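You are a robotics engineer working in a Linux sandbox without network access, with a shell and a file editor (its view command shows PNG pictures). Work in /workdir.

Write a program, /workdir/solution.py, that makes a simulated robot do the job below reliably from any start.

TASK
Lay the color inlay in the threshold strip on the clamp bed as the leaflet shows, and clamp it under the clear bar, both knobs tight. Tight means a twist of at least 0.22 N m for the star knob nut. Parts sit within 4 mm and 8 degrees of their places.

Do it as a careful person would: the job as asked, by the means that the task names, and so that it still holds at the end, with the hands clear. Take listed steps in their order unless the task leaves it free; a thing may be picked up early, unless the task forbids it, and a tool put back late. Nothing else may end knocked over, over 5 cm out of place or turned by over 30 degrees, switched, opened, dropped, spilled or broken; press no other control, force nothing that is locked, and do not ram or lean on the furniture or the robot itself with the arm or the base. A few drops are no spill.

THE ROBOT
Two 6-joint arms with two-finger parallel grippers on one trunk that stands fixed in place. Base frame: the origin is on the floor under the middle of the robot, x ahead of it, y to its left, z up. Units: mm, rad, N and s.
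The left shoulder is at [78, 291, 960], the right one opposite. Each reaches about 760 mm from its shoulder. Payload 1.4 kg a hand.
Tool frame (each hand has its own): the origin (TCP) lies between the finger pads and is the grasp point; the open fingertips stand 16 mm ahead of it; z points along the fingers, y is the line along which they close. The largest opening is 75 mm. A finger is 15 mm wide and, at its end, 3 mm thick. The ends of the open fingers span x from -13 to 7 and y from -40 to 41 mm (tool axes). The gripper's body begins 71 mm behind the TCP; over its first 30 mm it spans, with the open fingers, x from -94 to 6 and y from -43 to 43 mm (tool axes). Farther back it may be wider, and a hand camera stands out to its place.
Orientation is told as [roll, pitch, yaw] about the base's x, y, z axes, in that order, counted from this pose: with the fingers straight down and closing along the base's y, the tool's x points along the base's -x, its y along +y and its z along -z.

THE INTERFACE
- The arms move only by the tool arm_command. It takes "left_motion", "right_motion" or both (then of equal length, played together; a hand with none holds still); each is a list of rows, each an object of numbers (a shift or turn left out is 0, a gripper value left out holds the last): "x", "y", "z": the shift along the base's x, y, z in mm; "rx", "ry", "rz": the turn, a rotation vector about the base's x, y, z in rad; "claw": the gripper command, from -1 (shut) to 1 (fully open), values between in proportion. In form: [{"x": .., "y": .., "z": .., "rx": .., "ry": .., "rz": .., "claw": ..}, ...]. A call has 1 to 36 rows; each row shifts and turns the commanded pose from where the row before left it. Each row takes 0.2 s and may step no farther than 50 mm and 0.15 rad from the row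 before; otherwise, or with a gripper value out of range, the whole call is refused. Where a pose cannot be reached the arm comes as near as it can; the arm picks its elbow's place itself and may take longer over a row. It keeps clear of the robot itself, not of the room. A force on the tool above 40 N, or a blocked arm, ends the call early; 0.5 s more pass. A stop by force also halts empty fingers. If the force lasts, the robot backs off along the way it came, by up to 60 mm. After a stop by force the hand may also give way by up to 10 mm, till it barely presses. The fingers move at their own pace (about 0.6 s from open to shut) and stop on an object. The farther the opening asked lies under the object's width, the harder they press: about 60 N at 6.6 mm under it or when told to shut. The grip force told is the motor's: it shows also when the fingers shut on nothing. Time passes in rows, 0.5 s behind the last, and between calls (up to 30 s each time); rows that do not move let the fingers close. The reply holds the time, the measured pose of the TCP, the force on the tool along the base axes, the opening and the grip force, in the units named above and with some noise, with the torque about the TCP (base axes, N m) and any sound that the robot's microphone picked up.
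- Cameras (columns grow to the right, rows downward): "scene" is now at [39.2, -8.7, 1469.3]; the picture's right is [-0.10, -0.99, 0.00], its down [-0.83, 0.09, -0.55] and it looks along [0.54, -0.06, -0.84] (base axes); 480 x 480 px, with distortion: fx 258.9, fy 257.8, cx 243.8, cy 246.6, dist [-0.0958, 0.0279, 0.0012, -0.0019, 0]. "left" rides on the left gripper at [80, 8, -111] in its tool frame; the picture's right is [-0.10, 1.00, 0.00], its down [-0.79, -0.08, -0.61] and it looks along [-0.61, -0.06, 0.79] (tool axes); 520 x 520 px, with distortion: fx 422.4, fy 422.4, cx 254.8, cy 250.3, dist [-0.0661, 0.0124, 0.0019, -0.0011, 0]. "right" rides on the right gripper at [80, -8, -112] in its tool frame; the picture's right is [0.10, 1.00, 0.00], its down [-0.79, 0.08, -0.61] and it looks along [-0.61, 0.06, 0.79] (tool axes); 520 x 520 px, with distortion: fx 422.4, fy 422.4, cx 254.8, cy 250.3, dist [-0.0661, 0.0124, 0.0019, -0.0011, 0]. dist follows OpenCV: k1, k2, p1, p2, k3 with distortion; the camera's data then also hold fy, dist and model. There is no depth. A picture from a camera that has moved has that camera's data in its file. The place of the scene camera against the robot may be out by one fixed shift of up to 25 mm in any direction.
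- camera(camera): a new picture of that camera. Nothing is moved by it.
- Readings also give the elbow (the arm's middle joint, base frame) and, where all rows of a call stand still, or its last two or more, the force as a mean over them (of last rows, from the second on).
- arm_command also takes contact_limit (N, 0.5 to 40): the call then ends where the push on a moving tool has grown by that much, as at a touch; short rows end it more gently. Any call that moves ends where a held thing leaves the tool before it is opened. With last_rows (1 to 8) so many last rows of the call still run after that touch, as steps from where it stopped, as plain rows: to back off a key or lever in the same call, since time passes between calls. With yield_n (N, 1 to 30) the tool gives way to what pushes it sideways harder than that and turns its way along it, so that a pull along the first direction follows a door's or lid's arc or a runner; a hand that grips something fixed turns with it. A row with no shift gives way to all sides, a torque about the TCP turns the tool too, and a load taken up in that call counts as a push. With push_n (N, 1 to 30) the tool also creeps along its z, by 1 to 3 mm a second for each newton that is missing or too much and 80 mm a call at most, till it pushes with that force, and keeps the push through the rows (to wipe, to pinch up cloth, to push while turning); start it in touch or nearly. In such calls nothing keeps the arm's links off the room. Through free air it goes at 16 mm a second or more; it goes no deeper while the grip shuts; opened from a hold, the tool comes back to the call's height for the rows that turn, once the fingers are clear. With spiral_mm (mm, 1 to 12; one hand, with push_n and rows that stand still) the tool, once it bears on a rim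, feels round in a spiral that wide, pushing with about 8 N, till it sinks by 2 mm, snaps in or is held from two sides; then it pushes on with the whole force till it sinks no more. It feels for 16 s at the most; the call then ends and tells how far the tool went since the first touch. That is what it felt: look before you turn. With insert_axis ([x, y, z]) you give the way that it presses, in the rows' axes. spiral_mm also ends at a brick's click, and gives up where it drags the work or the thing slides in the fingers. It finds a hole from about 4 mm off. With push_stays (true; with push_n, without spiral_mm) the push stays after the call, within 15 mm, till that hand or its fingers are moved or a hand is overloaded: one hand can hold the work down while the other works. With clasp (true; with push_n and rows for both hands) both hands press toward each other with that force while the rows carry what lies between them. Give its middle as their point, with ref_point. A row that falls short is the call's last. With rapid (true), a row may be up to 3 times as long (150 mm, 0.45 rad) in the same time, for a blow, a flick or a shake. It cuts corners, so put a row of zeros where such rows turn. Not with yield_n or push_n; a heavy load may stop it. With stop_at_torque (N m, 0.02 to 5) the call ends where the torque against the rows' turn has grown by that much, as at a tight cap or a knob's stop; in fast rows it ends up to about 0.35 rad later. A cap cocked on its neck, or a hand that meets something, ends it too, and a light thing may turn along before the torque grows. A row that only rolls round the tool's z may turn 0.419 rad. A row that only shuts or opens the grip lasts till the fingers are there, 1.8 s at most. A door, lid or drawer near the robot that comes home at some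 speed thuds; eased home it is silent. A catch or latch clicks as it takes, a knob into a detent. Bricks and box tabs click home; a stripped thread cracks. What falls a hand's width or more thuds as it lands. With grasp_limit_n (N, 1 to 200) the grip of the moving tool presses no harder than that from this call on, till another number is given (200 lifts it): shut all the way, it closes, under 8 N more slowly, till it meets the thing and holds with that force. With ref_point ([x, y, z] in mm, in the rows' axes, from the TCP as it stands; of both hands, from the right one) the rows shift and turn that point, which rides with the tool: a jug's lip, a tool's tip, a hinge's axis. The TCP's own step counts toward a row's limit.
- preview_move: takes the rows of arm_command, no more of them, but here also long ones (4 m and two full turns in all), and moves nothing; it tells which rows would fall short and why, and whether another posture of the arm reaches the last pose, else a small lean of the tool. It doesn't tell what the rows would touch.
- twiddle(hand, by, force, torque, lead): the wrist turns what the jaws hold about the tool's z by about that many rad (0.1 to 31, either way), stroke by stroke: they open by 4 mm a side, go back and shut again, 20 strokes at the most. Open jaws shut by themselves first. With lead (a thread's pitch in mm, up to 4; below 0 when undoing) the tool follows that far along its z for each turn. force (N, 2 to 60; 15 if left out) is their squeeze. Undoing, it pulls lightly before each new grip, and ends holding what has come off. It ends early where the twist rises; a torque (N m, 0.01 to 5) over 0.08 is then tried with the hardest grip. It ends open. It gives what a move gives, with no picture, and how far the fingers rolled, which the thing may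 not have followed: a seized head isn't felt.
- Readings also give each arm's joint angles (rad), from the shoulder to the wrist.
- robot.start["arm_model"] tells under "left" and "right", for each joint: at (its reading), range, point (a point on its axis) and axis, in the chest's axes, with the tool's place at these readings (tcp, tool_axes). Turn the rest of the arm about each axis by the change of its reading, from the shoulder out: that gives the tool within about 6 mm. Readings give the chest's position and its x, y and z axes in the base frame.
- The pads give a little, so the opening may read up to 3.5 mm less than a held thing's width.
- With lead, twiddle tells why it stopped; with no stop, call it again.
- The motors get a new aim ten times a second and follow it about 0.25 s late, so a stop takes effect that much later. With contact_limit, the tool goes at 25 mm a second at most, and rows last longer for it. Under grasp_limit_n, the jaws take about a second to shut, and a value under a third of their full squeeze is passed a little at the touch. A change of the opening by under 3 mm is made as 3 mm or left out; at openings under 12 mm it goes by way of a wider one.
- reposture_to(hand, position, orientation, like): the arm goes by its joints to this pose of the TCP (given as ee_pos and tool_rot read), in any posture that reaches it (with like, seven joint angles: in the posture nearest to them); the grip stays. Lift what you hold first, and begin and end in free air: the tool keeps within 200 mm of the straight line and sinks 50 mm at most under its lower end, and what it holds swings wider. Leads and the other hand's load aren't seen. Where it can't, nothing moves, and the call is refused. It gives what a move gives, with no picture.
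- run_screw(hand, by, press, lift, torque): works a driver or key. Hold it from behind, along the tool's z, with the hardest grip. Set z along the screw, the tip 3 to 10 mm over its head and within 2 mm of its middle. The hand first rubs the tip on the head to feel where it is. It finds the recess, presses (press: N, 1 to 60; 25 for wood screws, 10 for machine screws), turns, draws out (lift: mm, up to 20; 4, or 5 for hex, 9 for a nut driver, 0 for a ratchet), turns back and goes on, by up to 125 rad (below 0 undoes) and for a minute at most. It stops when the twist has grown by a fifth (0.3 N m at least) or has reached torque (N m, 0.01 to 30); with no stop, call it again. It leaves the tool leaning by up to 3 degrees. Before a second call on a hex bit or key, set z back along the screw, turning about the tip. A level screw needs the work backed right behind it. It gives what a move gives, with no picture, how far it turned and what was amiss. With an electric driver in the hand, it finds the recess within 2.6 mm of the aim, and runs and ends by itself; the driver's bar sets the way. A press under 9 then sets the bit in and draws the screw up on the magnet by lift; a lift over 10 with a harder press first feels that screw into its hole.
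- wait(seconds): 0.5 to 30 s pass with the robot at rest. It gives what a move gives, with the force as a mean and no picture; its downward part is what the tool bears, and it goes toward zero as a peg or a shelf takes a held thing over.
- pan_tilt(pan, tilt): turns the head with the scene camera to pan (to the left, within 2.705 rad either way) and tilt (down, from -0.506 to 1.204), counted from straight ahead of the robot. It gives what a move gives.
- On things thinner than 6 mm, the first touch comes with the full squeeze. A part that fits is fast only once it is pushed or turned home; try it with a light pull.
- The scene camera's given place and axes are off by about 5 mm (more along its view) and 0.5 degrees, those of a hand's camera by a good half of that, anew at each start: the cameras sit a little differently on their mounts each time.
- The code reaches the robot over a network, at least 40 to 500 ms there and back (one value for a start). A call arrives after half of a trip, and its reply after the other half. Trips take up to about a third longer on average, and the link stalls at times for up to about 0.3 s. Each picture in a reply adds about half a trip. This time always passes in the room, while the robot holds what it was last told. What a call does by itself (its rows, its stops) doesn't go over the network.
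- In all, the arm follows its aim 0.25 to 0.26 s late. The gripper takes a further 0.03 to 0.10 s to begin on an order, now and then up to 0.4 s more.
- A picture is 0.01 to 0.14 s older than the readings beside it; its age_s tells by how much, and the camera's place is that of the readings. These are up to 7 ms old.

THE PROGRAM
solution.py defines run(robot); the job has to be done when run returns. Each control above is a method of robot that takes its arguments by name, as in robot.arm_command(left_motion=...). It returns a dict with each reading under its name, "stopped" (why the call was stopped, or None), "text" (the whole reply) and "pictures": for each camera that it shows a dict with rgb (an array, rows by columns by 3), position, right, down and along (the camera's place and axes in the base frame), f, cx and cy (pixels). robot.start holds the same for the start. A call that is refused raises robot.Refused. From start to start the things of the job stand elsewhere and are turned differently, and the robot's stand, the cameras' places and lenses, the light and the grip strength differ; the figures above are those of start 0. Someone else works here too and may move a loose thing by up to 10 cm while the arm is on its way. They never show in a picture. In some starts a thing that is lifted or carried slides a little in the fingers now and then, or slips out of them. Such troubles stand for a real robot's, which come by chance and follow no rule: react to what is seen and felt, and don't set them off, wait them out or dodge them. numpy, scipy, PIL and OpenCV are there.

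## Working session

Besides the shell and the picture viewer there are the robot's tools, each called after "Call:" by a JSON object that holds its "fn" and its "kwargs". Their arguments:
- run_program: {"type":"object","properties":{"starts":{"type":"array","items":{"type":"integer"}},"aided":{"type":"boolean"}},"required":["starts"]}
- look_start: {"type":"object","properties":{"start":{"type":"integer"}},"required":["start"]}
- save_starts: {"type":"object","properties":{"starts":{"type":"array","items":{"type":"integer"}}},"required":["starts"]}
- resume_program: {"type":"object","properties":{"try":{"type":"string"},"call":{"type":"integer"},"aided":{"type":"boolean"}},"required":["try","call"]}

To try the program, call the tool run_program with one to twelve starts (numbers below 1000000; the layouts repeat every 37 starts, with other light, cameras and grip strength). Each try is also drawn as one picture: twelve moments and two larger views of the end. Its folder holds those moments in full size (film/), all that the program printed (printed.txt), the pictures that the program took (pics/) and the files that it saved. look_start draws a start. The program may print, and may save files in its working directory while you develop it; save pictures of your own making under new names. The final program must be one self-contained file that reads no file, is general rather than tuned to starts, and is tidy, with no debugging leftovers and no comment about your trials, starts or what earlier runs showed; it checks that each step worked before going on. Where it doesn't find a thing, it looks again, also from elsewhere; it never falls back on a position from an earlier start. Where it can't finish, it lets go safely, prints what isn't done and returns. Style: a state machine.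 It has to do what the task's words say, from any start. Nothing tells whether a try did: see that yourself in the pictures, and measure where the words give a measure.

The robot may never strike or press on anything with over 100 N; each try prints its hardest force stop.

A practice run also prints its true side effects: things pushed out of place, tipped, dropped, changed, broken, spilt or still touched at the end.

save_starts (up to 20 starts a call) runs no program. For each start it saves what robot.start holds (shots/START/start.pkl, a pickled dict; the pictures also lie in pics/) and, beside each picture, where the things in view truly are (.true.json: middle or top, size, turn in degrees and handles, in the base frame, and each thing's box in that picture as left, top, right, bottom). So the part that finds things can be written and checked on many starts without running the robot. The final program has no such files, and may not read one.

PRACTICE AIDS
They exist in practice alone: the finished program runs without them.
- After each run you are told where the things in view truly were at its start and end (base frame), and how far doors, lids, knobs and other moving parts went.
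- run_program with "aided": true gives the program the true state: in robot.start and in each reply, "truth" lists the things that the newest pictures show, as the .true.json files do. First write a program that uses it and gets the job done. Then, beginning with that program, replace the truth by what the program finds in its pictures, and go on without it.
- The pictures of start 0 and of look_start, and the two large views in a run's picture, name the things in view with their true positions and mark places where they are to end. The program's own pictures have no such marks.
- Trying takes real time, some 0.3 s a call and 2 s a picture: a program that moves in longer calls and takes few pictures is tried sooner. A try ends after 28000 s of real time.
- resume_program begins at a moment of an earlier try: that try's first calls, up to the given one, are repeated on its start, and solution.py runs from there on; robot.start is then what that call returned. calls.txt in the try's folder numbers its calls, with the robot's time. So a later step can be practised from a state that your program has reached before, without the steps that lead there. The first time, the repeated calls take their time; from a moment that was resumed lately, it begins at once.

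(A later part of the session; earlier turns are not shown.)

```bash
cd /workdir && sed -n 640,800p runs/052_start36/dbg.txt | grep -v -E '^     (move|press)' | cut -c1-200
```

```text
  held 1.0 24 moved [-0.  -0.   0.   0.1  0.1  0.2] opening 29.2
look 103 left (0.96, 80) at [ 0.2 21.3 49.5] moved [ 0.6  0.2  0.6 -0.1 -0.1  0. ]
  inlay 1.0 68 [ 0.4  0.3 -0.1 -0.1  0.   0.1]
  set 0.65 [ 0.6 -0.5 -0.3]
STATE CHECK ('blue piece', 0) call 538 t=1254 cpu=76 rss=234
look 104 left (0.99, 270) at [ 1.  22.4 89.7] moved [ 0.8  0.8 -0.2  0.1  0.1  0.1]
  inlay 0.9 244 [-0.2  1.1  0.3 -0.1  0.   0.1]
  lies 1.0 24 ratio 0.36 slide 2.73
STATE CHOOSE ('blue piece', 0) call 539 t=1254 cpu=77 rss=234
STATE ADJUST ('blue piece', 0) call 539 t=1254 cpu=77 rss=234
plan blue piece left 6.76 y-90 l-48 r0 [-0.3 23.3 51. ] 41.6
look 105 left (0.99, 266) at [  1.   26.8 100.3] moved [ 1.1  1.2  0.2 -0.   0.1  0.2]
plan blue piece left 6.77 y-90 l-48 r0 [-0.3 23.3 51. ] 41.6
  at grip [ 2.2 -2.2  1.9 -0.3 -0.5 -0.1]
  closed 29.2 [ 1.7 -1.4  1.9 -0.1 -0.3  0.1]
look 106 left (1.0, 266) at [ 2.1 22.7 99.6] moved [ 0.7  1.3 -0.2  0.1  0.2  0.2]
  inlay 0.87 267 [-0.3  0.7  0.4 -0.1  0.   0.1]
  lies 0.38 13 ratio 1.47 slide 0.38
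look 107 right (0.78, 53) at [-29.2  15.6 100.6] moved [-1.5  0.6 -0.3 -0.   0.   0.1]
  inlay 0.73 430 [-0.   2.1 -0.4 -0.  -0.   0.1]
  lies 0.41 22 ratio 3.91 slide 0.72
SETBACK the blue piece has left its seat
STATE RECOVER None call 561 t=1302 cpu=80 rss=234
STATE CHOOSE None call 563 t=1306 cpu=80 rss=234
STATE FIND ('blue piece', 0) call 563 t=1306 cpu=80 rss=234
look 108 right (0.93, 240) at [-48.3   7.7 131.2] moved [ 0.3 -3.4 -0.1 -0.3  0.2 -0.2]
    perch 0 16.92 0.9 [-1.4 12.6 36.7] -88.7 8.19
    perch 0 16.92 0.9 [-1.4 12.6 36.7] -88.7 8.19
    perch 0 16.83 0.9 [-1.3 12.6 36.6] -88.76 8.12
    perch 0 16.86 0.9 [-1.4 12.6 36.7] 91.3 8.19
    perch 0 16.86 0.9 [-1.4 12.6 36.7] 91.3 8.19
    perch 0 16.78 0.9 [-1.3 12.6 36.6] 91.23 8.12
    perch 0 16.91 0.9 [-1.6 12.6 36.9] -88.64 8.25
    perch 0 16.91 0.9 [-1.6 12.6 36.9] -88.64 8.25
    perch 0 16.92 0.9 [-1.4 12.6 36.7] -88.72 8.16
    perch 0 16.76 0.9 [-1.6 12.6 36.9] 91.35 8.25
    perch 0 16.76 0.9 [-1.6 12.6 36.9] 91.35 8.25
    perch 0 16.78 0.9 [-1.4 12.6 36.7] 91.28 8.16
    perch 0 16.94 0.9 [-1.3 12.6 36.6] -88.77 8.09
    perch 0 16.46 0.9 [-0.5 12.8 35.7] -89.0 7.81
    perch 0 16.89 0.92 [-0.  12.9 35.3] -89.15 7.64
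    perch 0 16.88 0.9 [-1.3 12.6 36.6] 91.23 8.09
    perch 0 16.41 0.9 [-0.5 12.8 35.7] 91.0 7.8
    perch 0 16.84 0.92 [-0.  12.9 35.3] 90.85 7.64
    perch 0 17.37 0.92 [-1.5 12.6 36.8] -88.68 8.2
    perch 0 17.37 0.92 [-1.5 12.6 36.8] -88.68 8.2
    perch 0 17.38 0.92 [-1.4 12.6 36.7] -88.73 8.15
    perch 0 17.31 0.92 [-1.5 12.6 36.8] 91.31 8.2
    perch 0 17.31 0.92 [-1.5 12.6 36.8] 91.31 8.2
    perch 0 17.31 0.92 [-1.4 12.6 36.7] 91.27 8.15
    perch 0 17.37 0.92 [-1.4 12.6 36.7] -88.74 8.15
    perch 0 17.37 0.92 [-1.4 12.6 36.7] -88.74 8.15
    perch 0 17.39 0.92 [-1.2 12.6 36.5] -88.77 8.1
    perch 0 17.31 0.92 [-1.4 12.6 36.7] 91.27 8.15
    perch 0 17.31 0.92 [-1.4 12.6 36.7] 91.27 8.15
    perch 0 17.21 0.91 [-1.2 12.6 36.5] 91.22 8.1
    perch 0 17.29 0.91 [-1.5 12.6 36.8] -88.81 8.08
    perch 0 16.91 0.91 [-0.5 12.8 35.8] -88.98 7.83
    perch 0 16.34 0.91 [ 0.1 12.9 35.2] -89.3 7.57
    perch 0 17.24 0.91 [-1.5 12.6 36.8] 91.17 8.06
    perch 0 16.78 0.91 [-0.5 12.8 35.7] 90.98 7.8
    perch 0 16.28 0.91 [ 0.2 12.9 35.2] 90.71 7.58
  found blue piece 17.39 [-1.2 12.6 36.5] -88.77 8.1
STATE TAKE ('blue piece', 0) call 565 t=1307 cpu=82 rss=249
plan blue piece left 9.91 y-89 l-48 r2 [-1.9 20.5 52.2] 43.31
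look 109 left (1.0, 271) at [ -1.6  25.4 102.4] moved [ 0.2  0.3 -0.   0.   0.1  0. ]
    perch 0 -7.61 0.37 [-0.9 25.6 44.9] -95.21 12.98
    perch 0 4.38 0.63 [-1.  11.4 38. ] -91.61 11.47
    perch 0 1.71 0.55 [-1.  11.8 38. ] -90.89 12.36
    perch 0 -7.48 0.37 [-0.8 25.7 44.8] 84.88 13.02
    perch 0 4.37 0.63 [-1.  11.4 38. ] 88.38 11.48
    perch 0 1.71 0.55 [-1.  11.8 38. ] 89.11 12.36
    perch 0 -18.02 0.27 [ 2.4  6.2 35.4] 11.74 42.9
    perch 0 -16.19 0.49 [ 2.7 -1.7 30.9] 13.35 40.17
    perch 0 -29.12 0.75 [  2.  -12.   25.7] 13.72 42.48
    perch 0 -18.02 0.27 [ 2.4  6.2 35.4] -168.26 42.9
    perch 0 -16.19 0.49 [ 2.7 -1.7 30.9] -166.65 40.17
    perch 0 -29.12 0.75 [  2.  -12.   25.7] -166.28 42.48
    perch 0 -23.17 0.47 [  5.6 -10.4  32.1] 19.47 22.26
    perch 0 -22.65 0.77 [  4.8 -19.8  27.7] 21.08 22.84
    perch 0 -27.72 0.84 [  4.3 -27.3  23.8] 19.2 23.96
    perch 0 -23.17 0.47 [  5.6 -10.4  32.1] -160.53 22.26
    perch 0 -22.65 0.77 [  4.8 -19.8  27.7] -158.91 22.84
    perch 0 -27.72 0.84 [  4.3 -27.3  23.8] -160.8 23.96
    perch 3 -14.46 0.52 [ 2.5  2.2 31.5] 40.87 115.75
    perch 3 -14.09 0.79 [ 1.8 -7.3 27.1] 40.77 115.9
    perch 3 -20.18 0.85 [  2.8 -17.4  22.5] 40.92 116.16
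    perch 5 -14.46 0.52 [ 2.5  2.2 31.5] -139.16 115.75
    perch 5 -14.03 0.79 [ 1.8 -7.3 27.1] -139.27 115.87
    perch 5 -20.19 0.85 [  2.8 -17.4  22.5] -139.08 116.16
    perch 3 -15.26 0.53 [-4.2  2.3 31.5] 135.08 66.55
    perch 3 -14.86 0.78 [-3.6 -7.2 27.1] 134.84 65.97
    perch 3 -22.28 0.74 [ -5.4 -16.5  22.7] 135.28 65.57
    perch 5 -15.27 0.53 [-4.2  2.3 31.5] -44.91 66.54
    perch 5 -14.88 0.78 [-3.6 -7.2 27.1] -45.12 65.98
    perch 5 -22.29 0.74 [ -5.4 -16.5  22.7] -44.71 65.57
    perch 4 -17.53 0.62 [ 5.2  2.8 27.7] -140.5 73.82
    perch 4 -17.53 0.62 [ 5.2  2.8 27.7] -140.5 73.82
    perch 4 -18.07 0.67 [ 5.1 -0.1 26.4] -141.27 73.48
    perch 2 -17.52 0.62 [ 5.2  2.8 27.7] 39.5 73.82
    perch 2 -17.52 0.62 [ 5.2  2.8 27.7] 39.5 73.82
    perch 2 -18.06 0.68 [ 5.1 -0.1 26.4] 38.73 73.48
    perch 0 -17.93 0.26 [ 2.2  6.1 35.6] 11.35 42.2
    perch 0 -14.21 0.66 [ 2.  -3.  29.9] 15.8 42.24
    perch 0 -28.29 0.78 [  1.4 -11.9  25.7] 12.36 42.44
    perch 0 -17.94 0.26 [ 2.2  6.1 35.6] -168.65 42.2
    perch 0 -14.21 0.66 [ 2.  -3.  29.9] -164.2 42.24
    perch 0 -28.29 0.78 [  1.4 -11.9  25.7] -167.64 42.44
    perch 0 -0.29 0.63 [-1.7 22.6 46.6] 12.19 23.15
    perch 0 2.33 0.63 [-1.5 14.5 42.7] 10.9 23.9
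    perch 0 2.12 0.61 [-1.4 12.7 41.8] 10.44 24.03
    perch 0 -0.29 0.63 [-1.7 22.6 46.6] -167.81 23.15
    perch 0 2.33 0.63 [-1.5 14.5 42.7] -169.1 23.9
    perch 0 2.12 0.61 [-1.4 12.7 41.8] -169.56 24.03
    perch 0 -20.99 0.64 [  3.8 -10.7  32.4] 19.88 24.66
    perch 0 -22.28 0.78 [  4.7 -20.2  27.7] 20.65 22.13
    perch 0 -27.22 0.85 [  3.9 -27.3  23.9] 17.81 23.4
    perch 0 -20.99 0.64 [  3.8 -10.7  32.4] -160.12 24.66
    perch 0 -22.28 0.78 [  4.7 -20.2  27.7] -159.35 22.13
    perch 0 -27.22 0.85 [  3.9 -27.3  23.9] -162.19 23.4
    perch 1 -6.19 0.95 [-3.  -0.5 32. ] -99.49 136.41
    perch 1 -11.69 0.93 [-2.4 -9.9 28.1] -100.92 138.92
    perch 1 -25.37 0.92 [ -1.9 -18.5  24.3] -100.71 139.8
    perch 3 -9.05 0.74 [-3.  10.5 35.4] 149.91 76.47
    perch 3 -12.69 0.77 [-3.2  2.7 31.8] 148.37 74.64
    perch 3 -19.52 0.67 [-2.4 -7.3 27.2] 148.28 74.45
    perch 5 -9.09 0.74 [-3.  10.5 35.4] -30.09 76.46
    perch 5 -12.73 0.77 [-3.2  2.7 31.8] -31.63 74.64
    perch 5 -19.55 0.67 [-2.4 -7.3 27.2] -31.73 74.45
    perch 3 -14.17 0.57 [-4.2  2.2 31.5] 135.74 67.35
    perch 3 -13.99 0.82 [-3.7 -7.4 27.1] 135.3 66.64
    perch 3 -22.32 0.73 [ -5.5 -16.8  22.6] 135.66 66.07
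    perch 5 -14.18 0.57 [-4.2  2.2 31.5] -44.28 67.35
    perch 5 -13.99 0.82 [-3.7 -7.4 27.1] -44.68 66.64
    perch 5 -22.33 0.73 [ -5.5 -16.8  22.6] -44.34 66.07
    perch 4 -21.51 0.39 [-7.1 21.1 35.7] 26.66 109.7
    perch 4 -16.71 0.65 [-5.8 15.3 33.1] 30.07 108.36
    perch 4 -21.54 0.66 [-6.8  6.7 29. ] 33.62 108.61
  refit 0.77 27 [-0.2 -0.2  0.2  0.1 -0.1  0.3] []
plan blue piece left 9.37 y92 l30 r-2 [-2.  14.4 51.7] 43.3
```

```bash
cd /workdir && cat src/70_plan.py src/80_work.py
```

```text
# ----------------------------------------------------------------- planning grips

LEANS = degrees(-54, 48, 6)
FINGER_PROFILE = np.array([
    (x, 0, z) for z in np.arange(FINGER_LENGTH, -20, -1.0)
    for x in np.arange(FINGER_EDGE, np.interp(z, (-36, 12.4, 17), (-51, -7.5, -6.5)) - 0.1, -0.5)])
STROKE, HOVER = math.radians(120), 20.0
STAGE = [np.array((x, y, 0.0)) for x in (-122, -145, -98) for y in range(-225, 226, 45)]

Grips = collections.namedtuple("Grips", "T opening cost fit_to_lay swung")
Plan = collections.namedtuple("Plan", "cost arm T opening swung")


def raised(T, height):
    """A hand's pose backed off square to its closing axis."""
    return shifted(T, height * unit(UP - T[..., :3, 1] * T[..., 2:3, 1]))


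def finger_end(lean):
    """The middle of what a leaning finger covers with its last 7 mm, at the height of its lowest point."""
    points = FINGER_PROFILE @ attitude(0, lean).T
    bottom = points[:, 2].min()
    covered = points[points[:, 2] < bottom + 7, 0]
    return (covered.min() + covered.max()) / 2, 0, bottom


FINGER_ENDS = np.array([finger_end(lean) for lean in LEANS])


def fingertips(R, depth):
    """For each attitude of the shut fingers: the middle of their last few mm, at the height of their lowest point."""
    tips = apply(pose(R=R), finger_points(0.0))
    bottom = tips[..., 2:].min(axis=1)
    touch = tips[..., 2:] < bottom[:, None] + depth
    return np.c_[(tips[..., :2] * touch).sum(axis=1) / touch.sum(axis=1), bottom]


def posture_cost(arm, poses, margin=0.08):
    """Least for postures with the elbow bent, the wrist off its stops and a good view; infinite out of reach."""
    q, reachable = arm.model.joints(poses, margin)
    near_stop = np.maximum(0.25 - np.minimum(q - JOINT_LOW, JOINT_HIGH - q), 0).sum(axis=-1)
    elbow = np.interp(q[..., 2], (0, 0.85, 1.05, 2.4, 3.4), (15.9, 0.6, 0, 0, 2))
    grazing = np.maximum(0.7 + poses[..., 2, :3] @ unit(15 * UP - arm.mount[:3, 3]), 0)
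    cost = elbow + 3 * near_stop + 4 * grazing + 2 * (1 + poses[..., 2, 2]) + arm.crowding(q)
    return np.where(reachable, cost, np.inf)


def grips(thing):
    """Hand poses that close on the thing where it lies, flush with its sides or askew, so that it swings flush."""
    kind, found = thing.kind, []
    cloud = apply(thing.T, kind.rim[::2])

    def widths(levels):
        local = apply(inverse(levels), cloud)
        return 2 * np.where(abs(local[..., 0]) < 18, abs(local[..., 1]), 0).max(axis=1)

    for jaw in kind.jaws:
        x, y, z = thing.T[:3, :3] @ jaw.axis
        flip, lean, skew, slant, shift, depth = grid((1, -1), range(len(LEANS)), np.radians(jaw.skews),
                                                     np.radians((0, 10, -10, 20, -20)), jaw.shifts, (-1.5, 0.2, 3))
        roll = flip * np.arcsin(np.clip(z, -1, 1)) + slant
        bite = jaw.half_height + depth - 17 * abs(np.sin(slant))
        keep = (abs(roll) < 0.85) & (bite > 3) & ((skew == 0) & (slant == 0) | (shift == 0) | kind.long)
        flip, lean, skew, slant, shift, depth, roll, bite = (
            values[keep] for values in (flip, lean, skew, slant, shift, depth, roll, bite))
        yaw = np.arctan2(-flip * x, flip * y)
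        level = pose(apply(thing.T, jaw.centre + np.outer(shift, (1, 0, 0))), rot_z(yaw + skew) @ rot_x(roll))
        T = level @ pose(-FINGER_ENDS[lean] - np.outer(depth, UP), attitude(0, LEANS[lean]))
        width = in_batches(widths, level, 500)
        cost = 3 * abs(skew) + 4 * abs(slant) + 0.3 * abs(np.minimum(bite, 9.5) - 6.25) + (not jaw.fit_to_lay)
        cost += abs(shift) / 50 + (shift / 48) ** 4
        fit_to_lay = jaw.fit_to_lay & (abs(slant) < 0.2) & ((skew == 0) | kind.long)
        swung = level @ inverse(pose(level[:, :3, 3], rot_z(yaw) @ rot_x(roll - slant))) @ thing.T
        found.append((T, np.minimum(width + 12, FULL_OPENING), cost, fit_to_lay, swung))
    return Grips(*(np.concatenate(column) for column in zip(*found)))


def hand_room(arm, poses, openings, obstacles):
    """The least distance of the hand from the obstacles, for each pose and its opening."""
    room, openings = np.zeros(len(poses)), np.broadcast_to(np.ceil(np.divide(openings, 3)) * 3, len(poses))
    for opening in np.unique(openings):
        room[openings == opening] = clearance(poses[openings == opening], hand_points(arm, opening), obstacles)
    return room


def room_cost(room, least=0.8):
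    return np.where(room > least, 0.5 * np.maximum(2.5 - room, 0), np.inf)


def worst_within(cost, steps):
    """For costs round a circle, along the first axis: the greatest on the way clockwise from each."""
    return np.max([np.roll(cost, k, axis=0) for k in range(steps + 1)], axis=0)


def cheapest(cost, count):
    order = np.argsort(cost)[:count]
    return order[np.isfinite(cost[order])]


class Planner:
    """Chooses hands and grips that bring a thing to its goal, by way of the board's front if need be."""

    def __init__(self, bench, thing, goal):
        self.bench, self.thing, self.kind, self.goal = bench, thing, thing.kind, goal
        turn = math.radians(15) if self.kind is KNOB else self.kind.period
        self.goals = goal @ pose(R=rot_z(np.arange(0, math.tau - 0.1, turn)))
        self.onward = None

    def laying(self, arm, in_hand):
        """For each pose of the thing in the hand: the cost of laying it down at the goal, and which goal that is.

        A grip that is only planned has to leave some spare for how it will really turn out.
        """
        poses, spare = self.goals[:, None] @ inverse(in_hand), float(arm.held is None)
        cost = posture_cost(arm, poses, 0.04 + 0.06 * spare)
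        if self.kind is KNOB:
            cost = np.minimum(worst_within(cost, 8), worst_within(cost, 5) + 2.5)
        cost[~arm.model.joints(shifted(poses, 45 * UP), 0.02 + 0.05 * spare)[1]] = np.inf
        cost[:, abs(inverse(in_hand)[:, 0, 3]) > 100 - 8 * spare] = np.inf
        if self.kind in PIECES:
            cost[:, apply(inverse(in_hand), [HEEL])[:, 0, 2] < 7 + 3 * spare] = np.inf
        width = 2 * self.kind.corners[:, 1].max()
        if self.kind is KNOB:
            width = min(2 * abs(apply(in_hand[0], self.kind.rim)[:, 1]).max(), 40)
        neighbours = [thing for thing in self.bench.inlaid() if thing is not self.thing and self.kind in PIECES]
        can = np.isfinite(cost)
        if can.any():
            obstacles = self.bench.obstacles([self.thing, *neighbours])
            cost[can] += room_cost(hand_room(arm, poses[can], width + 6, obstacles), spare - 1)
        if neighbours and can.any():
            bodies = [(thing.kind.solids[0], thing.T) for thing in neighbours]
            cost[can] += 0.8 * np.clip(0.5 - clearance(poses[can], finger_points(PIECE_WIDTH - 4), bodies), 0, 2.5)
            cost[can] += room_cost(hand_room(arm, poses[can], PIECE_WIDTH + 6, bodies))
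        return cost.min(axis=0), self.goals[cost.argmin(axis=0)]

    def stage_places(self):
        """Free places at the board's front, and the cost of going on from each at each heading."""
        yaws = degrees(0, 345, 15)
        poses = pose(np.array(STAGE)[:, None], rot_z(yaws))
        room = clearance(poses, self.kind.surface + 2 * UP, self.bench.bodies([self.thing]) + [(BED, np.eye(4))])
        cost = np.where(room > 14, np.maximum(45 - room, 0) / 15, np.inf)
        cost[off_board(apply(poses, self.kind.corners)).max(axis=-1) > -3] = np.inf
        if self.onward is None:
            upright = Thing(self.kind)
            upright.T = np.eye(4)
            options, self.onward = grips(upright), np.full(cost.shape, 8.0)
            use = options.fit_to_lay & (options.T[:, 2, 2] < -0.8) & (options.cost < 1.2)
            for arm in self.bench.arms:
                laying = self.laying(arm, inverse(options.T[use]) @ options.swung[use])[0] + options.cost[use]
                for k in cheapest(laying, 24):
                    self.onward = np.minimum(self.onward, laying[k] + posture_cost(arm, poses @ options.T[use][k]))
        return cost + self.onward

    def staging(self, arm, in_hand):
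        """For each pose of the thing in the hand: the cost of putting it down at the front, and the hand's pose."""
        places = self.stage_places()
        attitudes = attitude(*grid(degrees(-180, 165, 15), degrees(-42, 42, 14), degrees(-45, 45, 15)))
        best_cost, best_pose = np.full(len(in_hand), np.inf), np.zeros_like(in_hand)
        R = attitudes[:, None] @ in_hand[:, :3, :3]
        tip = np.arccos(np.clip(R[..., 2, 2], -1, 1))
        righting = rot_exp(unit(np.cross(R[..., 2], UP)) * np.where(tip < 0.2, tip, 0)[..., None])
        R, hand = righting @ R, righting @ attitudes[:, None]
        tip = np.where(tip < 0.2, 0, tip)
        yaw = np.arctan2(R[..., 1, 0] - R[..., 0, 1], R[..., 0, 0] + R[..., 1, 1])
        turn = np.rint(np.degrees(yaw) / 15).astype(int) % 24
        grip = (R @ (inverse(in_hand)[:, :3, 3] - self.kind.middle)[..., None])[..., 0]
        grip[..., 2] -= lowest(R, self.kind.corners - self.kind.middle)
        fall = np.maximum(1.5 - grip[..., 2] - lowest(hand, finger_points(40)), 0)
        grip[..., 2] += fall
        own = 4 * tip + 6 * logistic(10 * (tip - 0.85)) + 0.3 * fall
        for place in cheapest(places.min(axis=1), 6):
            reach = posture_cost(arm, pose(STAGE[place] + 15 * UP, attitudes))
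            cost = own + reach[:, None] + places[place][turn]
            for _ in range(3):
                k, n = cost.argmin(axis=0), np.arange(len(in_hand))
                poses = pose(STAGE[place] + grip[k, n], hand[k, n])
                total = cost[k, n] - np.where(np.isfinite(cost[k, n]), reach[k], 0) + posture_cost(arm, poses)
                total += room_cost(hand_room(arm, poses, 45, self.bench.obstacles([self.thing])), 0.2)
                better = total < best_cost
                best_cost[better], best_pose[better] = total[better], poses[better]
                cost[k, n] = np.inf
        return best_cost, best_pose

    def swing_cost(self, swung):
        """A long thing that swings in the grip may brush the bed's side or the leaflet's foot, but nothing loose."""
        cost = np.where(clearance(swung, self.kind.surface, self.bench.bodies([self.thing])) > 3, 0, np.inf)
        for solid, most in ((BED_SIDES, 8), (LEAFLET, 30)):
            depth = np.maximum(-clearance(swung, self.kind.rim, [(solid, np.eye(4))]), 0)
            cost += np.where(depth < most, depth / 5, np.inf)
        return np.where(abs(swung - self.thing.T).max(axis=(1, 2)) < 0.01, 0, cost)

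    def pick(self, hovering=None):
        """The best grip on the thing where it lies, or None; a hand that hovers over it is preferred."""
        options, plans, candidates = grips(self.thing), [], []
        obstacles, in_hand = self.bench.obstacles([self.thing]), inverse(options.T) @ options.swung
        for arm in self.bench.arms:
            margin = 0.03 if arm is hovering else 0.08
            cost = options.cost + posture_cost(arm, options.T, margin)
            cost[~arm.model.joints(raised(options.T, 45), margin / 2)[1]] = np.inf
            if hovering:
                turn = np.linalg.norm(offset(options.T, arm.tool)[:, 3:], axis=1)
                cost += np.minimum(turn, 1) if arm is hovering else 1
            for tried in self.thing.tried:
                cost += 2.0 * (np.linalg.norm(offset(options.T, tried) * (0.03, 0.03, 0.03, 1, 1, 1), axis=1) < 0.4)
            some = cheapest(cost, 700)
            if len(some):
                cost[some] += room_cost(hand_room(arm, options.T[some], options.opening[some], obstacles))
                if self.kind.long:
                    cost[some] += self.swing_cost(options.swung[some])
                some = some[cheapest(cost[some], 700)]
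                candidates.append((arm, some, cost))
                direct = some[options.fit_to_lay[some]][:250]
                if len(direct):
                    total = cost[direct] + self.laying(arm, in_hand[direct])[0]
                    plans.append((total.min(), arm, direct[total.argmin()]))
        if min([plan[0] for plan in plans], default=np.inf) > 4:
            for arm, some, cost in candidates:
                some = some[:: 1 + len(some) // 90]
                if len(some):
                    total = 2.5 + cost[some] + self.staging(arm, in_hand[some])[0]
                    plans.append((total.min(), arm, some[total.argmin()]))
        cost, arm, k = min(plans, key=lambda plan: plan[0], default=(np.inf, None, None))
        return Plan(cost, arm, options.T[k], options.opening[k], options.swung[k]) if np.isfinite(cost) else None


# ----------------------------------------------------------------- handling

STRIP_PLACE = shifted(ACROSS, BED_TOP * UP)
BAR_PLACE = shifted(STRIP_PLACE, (GROOVE_FLOOR + PIECE_HEIGHT) * UP)
KEPT_DOWN = 1.3


def screwed(T, angle):
    """A knob's pose after turning it down its thread by an angle, or by each of several."""
    return T @ pose(np.multiply.outer(angle, -UP * PITCH / math.tau), rot_z(-angle))


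def flush(kind, in_hand):
    """The pose in the hand that a thing takes if the pads square it up."""
    jaw = max(kind.jaws, key=lambda jaw: abs(in_hand[1, :3] @ jaw.axis))
    axis = in_hand[:3, :3] @ jaw.axis
    grip = apply(inverse(in_hand), 12 * UP) * (1, 0, 1) if kind.long else jaw.centre
    R = rot_exp(np.cross(axis, (0, np.sign(axis[1]), 0))) @ in_hand[:3, :3]
    return pose(apply(in_hand, grip) * (1, 0, 1) - R @ grip, R)


class Worker:
    """The single acts of the job: taking a thing, putting it down, laying it in its place."""

    def __init__(self, bench):
        self.bench = bench
        self.strip = bench.all_of(STRIP)[0]

    def place_of(self, kind, place):
        if kind is KNOB:
            return pose((0, STUD_PLACE * (1 - 2 * place), STUD_TOP))
        return self.strip.T @ kind.seats[place] if kind in PIECES else STRIP_PLACE if kind is STRIP else BAR_PLACE

    def remeasure(self, thing, view):
        """Fits a resting thing anew in a picture; it is forgotten if it is not there.

        A small part is recognised afresh, unless the way that it was thought to lie suits the picture better.
        """
        kind, before, covers = thing.kind, thing.T, self.bench.covers([thing])
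        self.bench.notice(view, thing)
        if kind.long:
            thing.forget()
            thing.T = refit_slab([view], kind, before, covers, 14, 0.6)
        elif not thing.laid:
            old, *new = (best_fit([view], kind, [T], resting_doubt(kind, T), covers, 5)
                         for T in (before, thing.T) if T is not None)
            log("  refit", old.share, old.count, show(offset(old.T, before)), [(round(fit.share, 2), fit.count) for fit in new])  #dbg
            if old.count > 15 and old.share > (new[0].share + 0.1 if new else 0.5):
                thing.T = old.T

    def grasp(self, planner):
        """Looks closely at the thing and closes a hand on it. Returns the plan that was followed."""
        bench, thing, looked = self.bench, planner.thing, None
< truncated lines 281-407 >
...ch, self.bench.other(arm)
        T = bench.vantage(other, point, 220, None, 0.6, arm)
        if T is None:
            return [arm]
        bench.travel(other, T, FULL_OPENING)
        return [arm, other]

    def hover_slab(self, arm, goal, end):
        """Holds a long thing high over its goal, anew if it has slid in the hand. Returns the hands that look."""
        bench, kind = self.bench, arm.held.kind
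        for _ in range(3):
            bench.use(arm)
            before, grip = arm.in_hand, pose(inverse(arm.in_hand)[:3, 3] * (1, 0, 0))
            spare = -drooping(before, kind.corners)[:, 2].min() * np.array([1, 0.5, 0])
            hovers = self.hand_at(arm, goal, STUD_TOP + 12 - goal[2, 3] + spare)
            bench.travel(arm, hovers[np.argmax(arm.model.joints(hovers, 0.02)[1] | (spare <= 0))])
            lookers = self.post_observer(arm, end)
            slid = before @ pose(np.outer(range(-72, 73, 8), (1, 0, 0)))
            dipped = before @ grip @ pose(R=rot_y(np.radians((-9, -6, -3, 3, 6, 9)))) @ inverse(grip)
            self.fit_held(arm, [bench.look(looker) for looker in lookers], [*slid, *dipped, flush(kind, before)])
            if distance(before, arm.in_hand)[0] < 16:
                break
        return lookers

    def lay_slab(self, arm, goal, clear):
        """Brings the strip or the bar over its pins or studs, lines it up under both cameras and lowers it."""
        bench, thing = self.bench, arm.held
        ends = np.outer((1, -1), (thing.kind.size[0] / 2 - 18, 0, 0))
        lookers = self.hover_slab(arm, goal, np.array([0, arm.side * ends[0, 0], goal[2, 3] + clear + 15]))

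        def height():
            bench.carry(arm)
            log("  ends", apply(inverse(goal) @ thing.T, ends).ravel())  #dbg
            return apply(thing.T, ends)[:, 2].max() - goal[2, 3]

        turns = np.linspace(0, 2 * math.tau, 20)
        rattle = np.c_[np.c_[np.cos(turns), np.sin(turns)] * 1.5 * np.sin(turns / 4)[:, None] ** 2, np.full(20, -2.0)]
        for aside in [(0, 0), (0, 0), (0, 3), (0, -3), (2, 0), (-2, 0), (0, 6), (0, -6)]:
            aim = shifted(goal, (*aside, 0))
            arm.move(self.hand_at(arm, aim, clear + 6))
            self.fit_held(arm, [bench.look(looker) for looker in lookers])
            log("  over", show(offset(thing.T, goal)))  #dbg
            arm.settle(self.hand_at(arm, aim, clear + 3), 0.6)
            arm.press(self.hand_at(arm, aim, clear - 7), -UP)
            if height() < clear - 3:
                arm.follow(self.hand_at(arm, aim, np.maximum(np.linspace(clear - 7, 7 - clear, 20), 0)), rattle, 2)
                self.fit_held(arm, [bench.look(looker) for looker in lookers], least_share=0.25)
                if height() < max(3, clear - 7):
                    self.release(arm)
                    thing.T = STRIP_PLACE if thing is self.strip else goal
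                    return
        raise Setback(f"the {thing.kind.name} does not go down in its place")

    def tamp(self, point, force, drag=None):
        """Presses shut fingers down on a point, and may then drag it along. Returns how far above it they bore."""
        bench, ways = self.bench, []
        R = attitude(*grid(degrees(-180, 165, 15), degrees(-42, 42, 14), degrees(-45, 45, 15)))
        poses = pose(point - fingertips(R, 1.0), R)
        for arm in bench.arms:
            cost = np.maximum(posture_cost(arm, poses), posture_cost(arm, shifted(poses, 45 * UP)))
            cost += room_cost(hand_room(arm, shifted(poses, 5 * UP), 0, bench.obstacles()))
            ways.append((cost.min(), arm, poses[cost.argmin()]))
        cost, arm, T = min(ways, key=lambda way: way[0])
        if not np.isfinite(cost):
            raise Setback("no finger reaches there")
        bench.use(arm)
        bench.travel(arm, shifted(T, 45 * UP), FULL_OPENING)
        bench.look(arm)
        arm.set_opening(0, 30)
        arm.move(shifted(T, 24 * UP))
        height = arm.press(T, -force * UP)[2]
        if drag is not None:
            arm.press(shifted(T, drag), -force * UP)
        arm.relax()
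        arm.move(shifted(arm.tool, 40 * UP), 8)
        arm.play([], 3, FULL_OPENING)
        log("  tamped", point, describe(T), height)  #dbg
        return height

    def drag_clear(self, thing):
        """Draws a thing that no grip can get round into the open."""
        ways = 25 * rot_z(degrees(0, 330, 30))[:, :, 0]
        obstacles = [(BED, np.eye(4)), *self.bench.bodies([thing])]
        room = clearance(shifted(thing.T, ways + 2 * UP), thing.kind.surface, obstacles) - 0.05 * ways[:, 0]
        top = apply(thing.T, thing.kind.crowns[(thing.kind.rests[:, 2] @ thing.T[2, :3]).argmax()])
        self.tamp(top, 6 if thing.kind.long else 2, ways[room.argmax()])
        thing.forget()

    def bar_is_seated(self, bar):
        """Whether the bar lies round its studs and flat on the pieces: by a look at both ends, in doubt by feel."""
        bench, ends = self.bench, np.outer((1, -1), (STUD_PLACE, 0, 0))
        views = [bench.look_at(bench.nearest_arm(end), end, 220, None, 0.6) for end in apply(BAR_PLACE, ends)]
        views, covers = [view for view in views if view], bench.covers([bar])
        starts = [BAR_PLACE @ pose((a + b) / 2 * UP, rot_y((b - a) / (2 * STUD_PLACE)))
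                  for a, b in itertools.product((0, 6, 12, 19), repeat=2)]
        fit = best_fit(views, BAR, starts, spread(2, 2, 2, 0.015, 0.01, 0.01), covers, 8)
        off = abs(apply(fit.T, ends) - apply(BAR_PLACE, ends)).max()
        log("  bar", fit.share, fit.count, (apply(fit.T, ends) - apply(BAR_PLACE, ends)).ravel())  #dbg
        seated = fit.share > 0.45 and off < 2.5
        in_place = spread(1, 1, 1, 0.003, 0.003, 0.003)
        if not seated and best_fit(views, BAR, [BAR_PLACE], in_place, covers, 3).share > 0.25:
            seated = all([-6 < self.tamp(point, 3) < 2.5 for point in apply(BAR_PLACE, 0.7 * ends + BAR_SIZE[2] * UP)])
        bar.T = BAR_PLACE if seated else fit.T
        return seated

    def start_knob(self, arm, goal):
        """Sets a knob on its stud and gives it one stroke, till a light pull shows that the thread has it."""
        bench, knob = self.bench, arm.held
        bench.travel(arm, self.hand_at(arm, goal, HOVER))
        for aside in [(0, 0), (0, 0), (2.5, 0), (-2.5, 0), (0, 2.5), (0, -2.5)]:
            aim = shifted(goal, (*aside, 0))
            arm.move(self.hand_at(arm, aim, 9))
            self.fit_held(arm, [bench.look(arm)])
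            arm.settle(self.hand_at(arm, aim, 3))
            if arm.press(self.hand_at(arm, aim, -1), -2 * UP)[2] > 5:
                raise Setback("something is in the way of the knob")
            turns = np.linspace(0, STROKE, 25)
            reachable = arm.model.joints(self.hand_at(arm, screwed(aim, turns)), 0.02)[1]
            turns = turns[np.cumprod(reachable | (turns < 0.5)) > 0]
            arm.follow(self.hand_at(arm, screwed(aim, turns), -1), -2 * UP)
            T = arm.tool
            if arm.press(T, 3 * UP)[2] < 4:
                arm.press(T)
                self.release(arm, rise=HOVER)
                knob.T = screwed(goal, turns[-1])
                return
            arm.follow(self.hand_at(arm, aim @ pose(R=rot_z(-turns[::-1])), 9))
        raise Setback("the knob does not take its thread")

    def knob_is_on(self, view, knob):
        """Whether the knob that was let go shows upright on its stud; if so, its turn is taken from the picture."""
        fit = best_fit([view], KNOB, screwed(knob.T, np.radians((0, -15, 15))), spread(1, 1, 1, 0.01, 0.01, 0.2),
                       self.bench.covers([knob]), 6)
        log("  knob", fit.share, fit.count, show(offset(fit.T, knob.T)))  #dbg
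        if fit.share < 0.4:
            return False
        knob.T = screwed(knob.T, -offset(fit.T, knob.T)[5])
        return True

    def fit_inlay(self, view):
        """Fits the strip and the pieces in it as one body, so that they agree with this picture."""
        bench, parts = self.bench, [self.strip] + self.bench.inlaid()
        outlines = [(part.in_strip, thing_outline(part.kind, part.T, bench.covers([part]))) for part in parts]

        def outline(view, eye, reach):
            for M, own in outlines:
                for points, tangents, out, likeness in own(view, apply(inverse(M), eye), reach):
                    yield apply(M, points), tangents @ M[:3, :3].T, out @ M[:3, :3].T, likeness

        starts = [(self.strip.T, narrowing(8)), *((shifted(STRIP_PLACE, (0, y, 0)), (4, 2, 2)) for y in (-1.5, 0, 1.5))]
        doubt = spread(0.7, 0.7, 0.3, 0.002, 0.002, 0.005)
        fits = [fit_edges([view], T, outline, doubt, reaches, STRIP_PLACE) for T, reaches in starts]
        fit = max(fits, key=lambda fit: fit.count)
        log("  inlay", fit.share, fit.count, show(offset(fit.T, STRIP_PLACE)))  #dbg
        if fit.share > 0.5:
            for part in parts:
                part.T = fit.T @ part.in_strip
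        return fit

    def lay_piece(self, arm, goal):
        """Sets a piece into the groove by feel, and lets go once a picture shows it between the walls.

        It comes down tipped, a little aside and inward of its seat, so that its near edge is sure to
        enter. That edge is drawn against its wall, the piece is levelled and slid out to its neighbour.
        Where the fingers lean so far that their heels straddle the inlay, those are kept over its middle.
        """
        bench, piece, kind = self.bench, arm.held, arm.held.kind
        seat = inverse(self.strip.T) @ goal
        inward, slides = inward_of(seat), np.arange(-2, 12, 0.25)
        ends = [(solid, self.strip.T) for solid in STRIP.solids[3:]]
        ends += [(laid.kind.solids[0], self.strip.T @ laid.in_strip) for laid in bench.inlaid()]
        room = clearance(self.strip.T @ shifted(seat, np.outer(slides, inward)), kind.rim, ends)
        gap, home, snug = slides[np.minimum(room, 4).argmax()], slides[(room > 0).argmax()], room.max() < 4
        near_side, heel = -np.sign(goal[0, 1]), apply(inverse(arm.in_hand), HEEL)
        outward, to_wall = -self.strip.T[:3, :3] @ inward, near_side * goal[:3, 1]
        swivel = -1 / heel[0] if heel[2] < PIECE_HEIGHT + 6 else 0.0

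        def hand(height, aside, slide, tip=math.radians(4.5)):
            across = -near_side * aside
            T = pose((kind.slant * across, across, height), rot_z(swivel * across) @ rot_x(-near_side * tip))
            return self.hand_at(arm, self.strip.T @ shifted(seat, slide * inward) @ T)

        log("  gap", gap, home, room.max(), heel)  #dbg
        bench.travel(arm, hand(40, 2.5, gap))
        for aside, along in ((2.5, 0), (2.5, 0), (1.5, 1), (3.5, -1), (1.0, 1.8), (2.5, -1.8), (2.0, 0)):
            arm.move(hand(18, aside, gap + along))
            view = bench.look(arm)
            self.fit_inlay(view)
            self.fit_held(arm, [view])
            arm.settle(hand(16, aside, gap + along), 0.8 if snug else 1.5)
            if not snug:
                arm.settle(hand(7, aside, gap + along), 1.0)
            if arm.press(hand(1, aside, gap + along), -1.0 * UP)[2] > 5:
                continue
            arm.press(hand(1.2, -0.5, gap + along), 1.6 * to_wall - 0.7 * UP)
            if snug:
                arm.press(hand(0.4, -0.5, gap + along, math.radians(1)), 1.7 * to_wall - UP)
            arm.press(hand(0, -0.5, gap + along, 0), 0.8 * to_wall - 1.8 * UP)
            for push in (1.6, 2.8):
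                arm.press(hand(0, 0, gap if snug else home, 0), push * outward * (not snug) - UP)
                arm.relax(down=KEPT_DOWN)
                self.fit_inlay(bench.look(arm))
                off = apply(inverse(self.strip.T), piece.T[:3, 3]) - seat[:3, 3]
                log("  set", off @ inward, off)  #dbg
                if snug or off @ inward < 1.6 or abs(off[1]) > 1.5:
                    break
            piece.gap = off @ inward
            if abs(off[1]) < 1.5 and off[2] < 3 and -3 < piece.gap < gap + 2:
                return self.release(arm)
        raise Setback(f"the {kind.name} does not go into the groove")

    def slide(self, piece, gap):
        """Slides a laid piece along the groove, with those in its way, till it has the gap. Returns the arm."""
        arm, way = self.grasp(Planner(self.bench, piece, piece.T)).arm, gap - piece.gap
        along, start = np.sign(way) * self.strip.T[:3, :3] @ inward_of(piece.seat), arm.tool
        for force in (0.0, 0.3, 0.6, 1.0, 1.6, 2.4):
            if arm.press(shifted(start, abs(way) * along), force * along + 0.2 * UP)[:3] @ along > -0.7:
                break
        piece.gap = gap
        self.release(arm)
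        return arm

    def shows_seated(self, piece, view):
        """Whether a piece looks like lying in its seat, and no more like riding on either rim."""
        inward, covers, fits = inward_of(piece.seat), self.bench.covers([piece]), []
        seat, doubt = self.strip.T @ piece.seat, spread(0.4, 2, 0.15, 0.003, 0.003, 0.02)
        ways = [*itertools.product([0], (0, 2.5, 5), [0]), *itertools.product((1, -1), (0, 4), (1.2, 3, 5, 8))]
        for side, slide, aside in ways:
            ride = pose((0, side * aside, 1.5 * abs(side)), rot_x(0.1 * side))
            T = self.strip.T @ shifted(piece.seat, slide * inward) @ ride
            fit = fit_edges([view], T, thing_outline(piece.kind, T, covers), doubt, (3, 2, 2))
            aside = apply(inverse(seat), fit.T[:3, 3])[1]
            possible = side * aside > 0.3 if side else abs(aside) < 1.2
            fits.append((fit.count * fit.share * possible, fit))
        (worth, seated), (riding, _) = (max(some, key=lambda found: found[0]) for some in (fits[:3], fits[3:]))
        piece.gap = (seated.T[:3, 3] - seat[:3, 3]) @ self.strip.T[:3, :3] @ inward
        log("  lies", seated.share, seated.count, "ratio", riding / (worth + 1e-6), "slide", piece.gap)  #dbg
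        return seated.share > 0.6 and riding < 1.22 * worth and piece.gap > -1.8

    def piece_is_seated(self, piece, view):
        """Whether the piece shows in its seat in this picture, or else from the front, where riding shows best."""
        if self.shows_seated(piece, view):
            return True
        view = self.bench.look_at(self.bench.nearest_arm(piece.middle), piece.middle, 190, 0.0, 0.55)
        return bool(view and self.fit_inlay(view) and self.shows_seated(piece, view))

    def check_piece(self, arm, piece):
        """Whether a piece that was just let go lies in its seat; those outward of it can be no farther from theirs."""
        piece.T, view = self.strip.T @ piece.in_strip, self.bench.look(arm)
        self.fit_inlay(view)
        if not self.piece_is_seated(piece, view):
            return False
        for other in self.bench.inlaid():
            if other.seat[0, 3] / piece.seat[0, 3] > 1:
                other.gap = min(other.gap, piece.gap)
            other.T = self.strip.T @ other.in_strip
        return True
```

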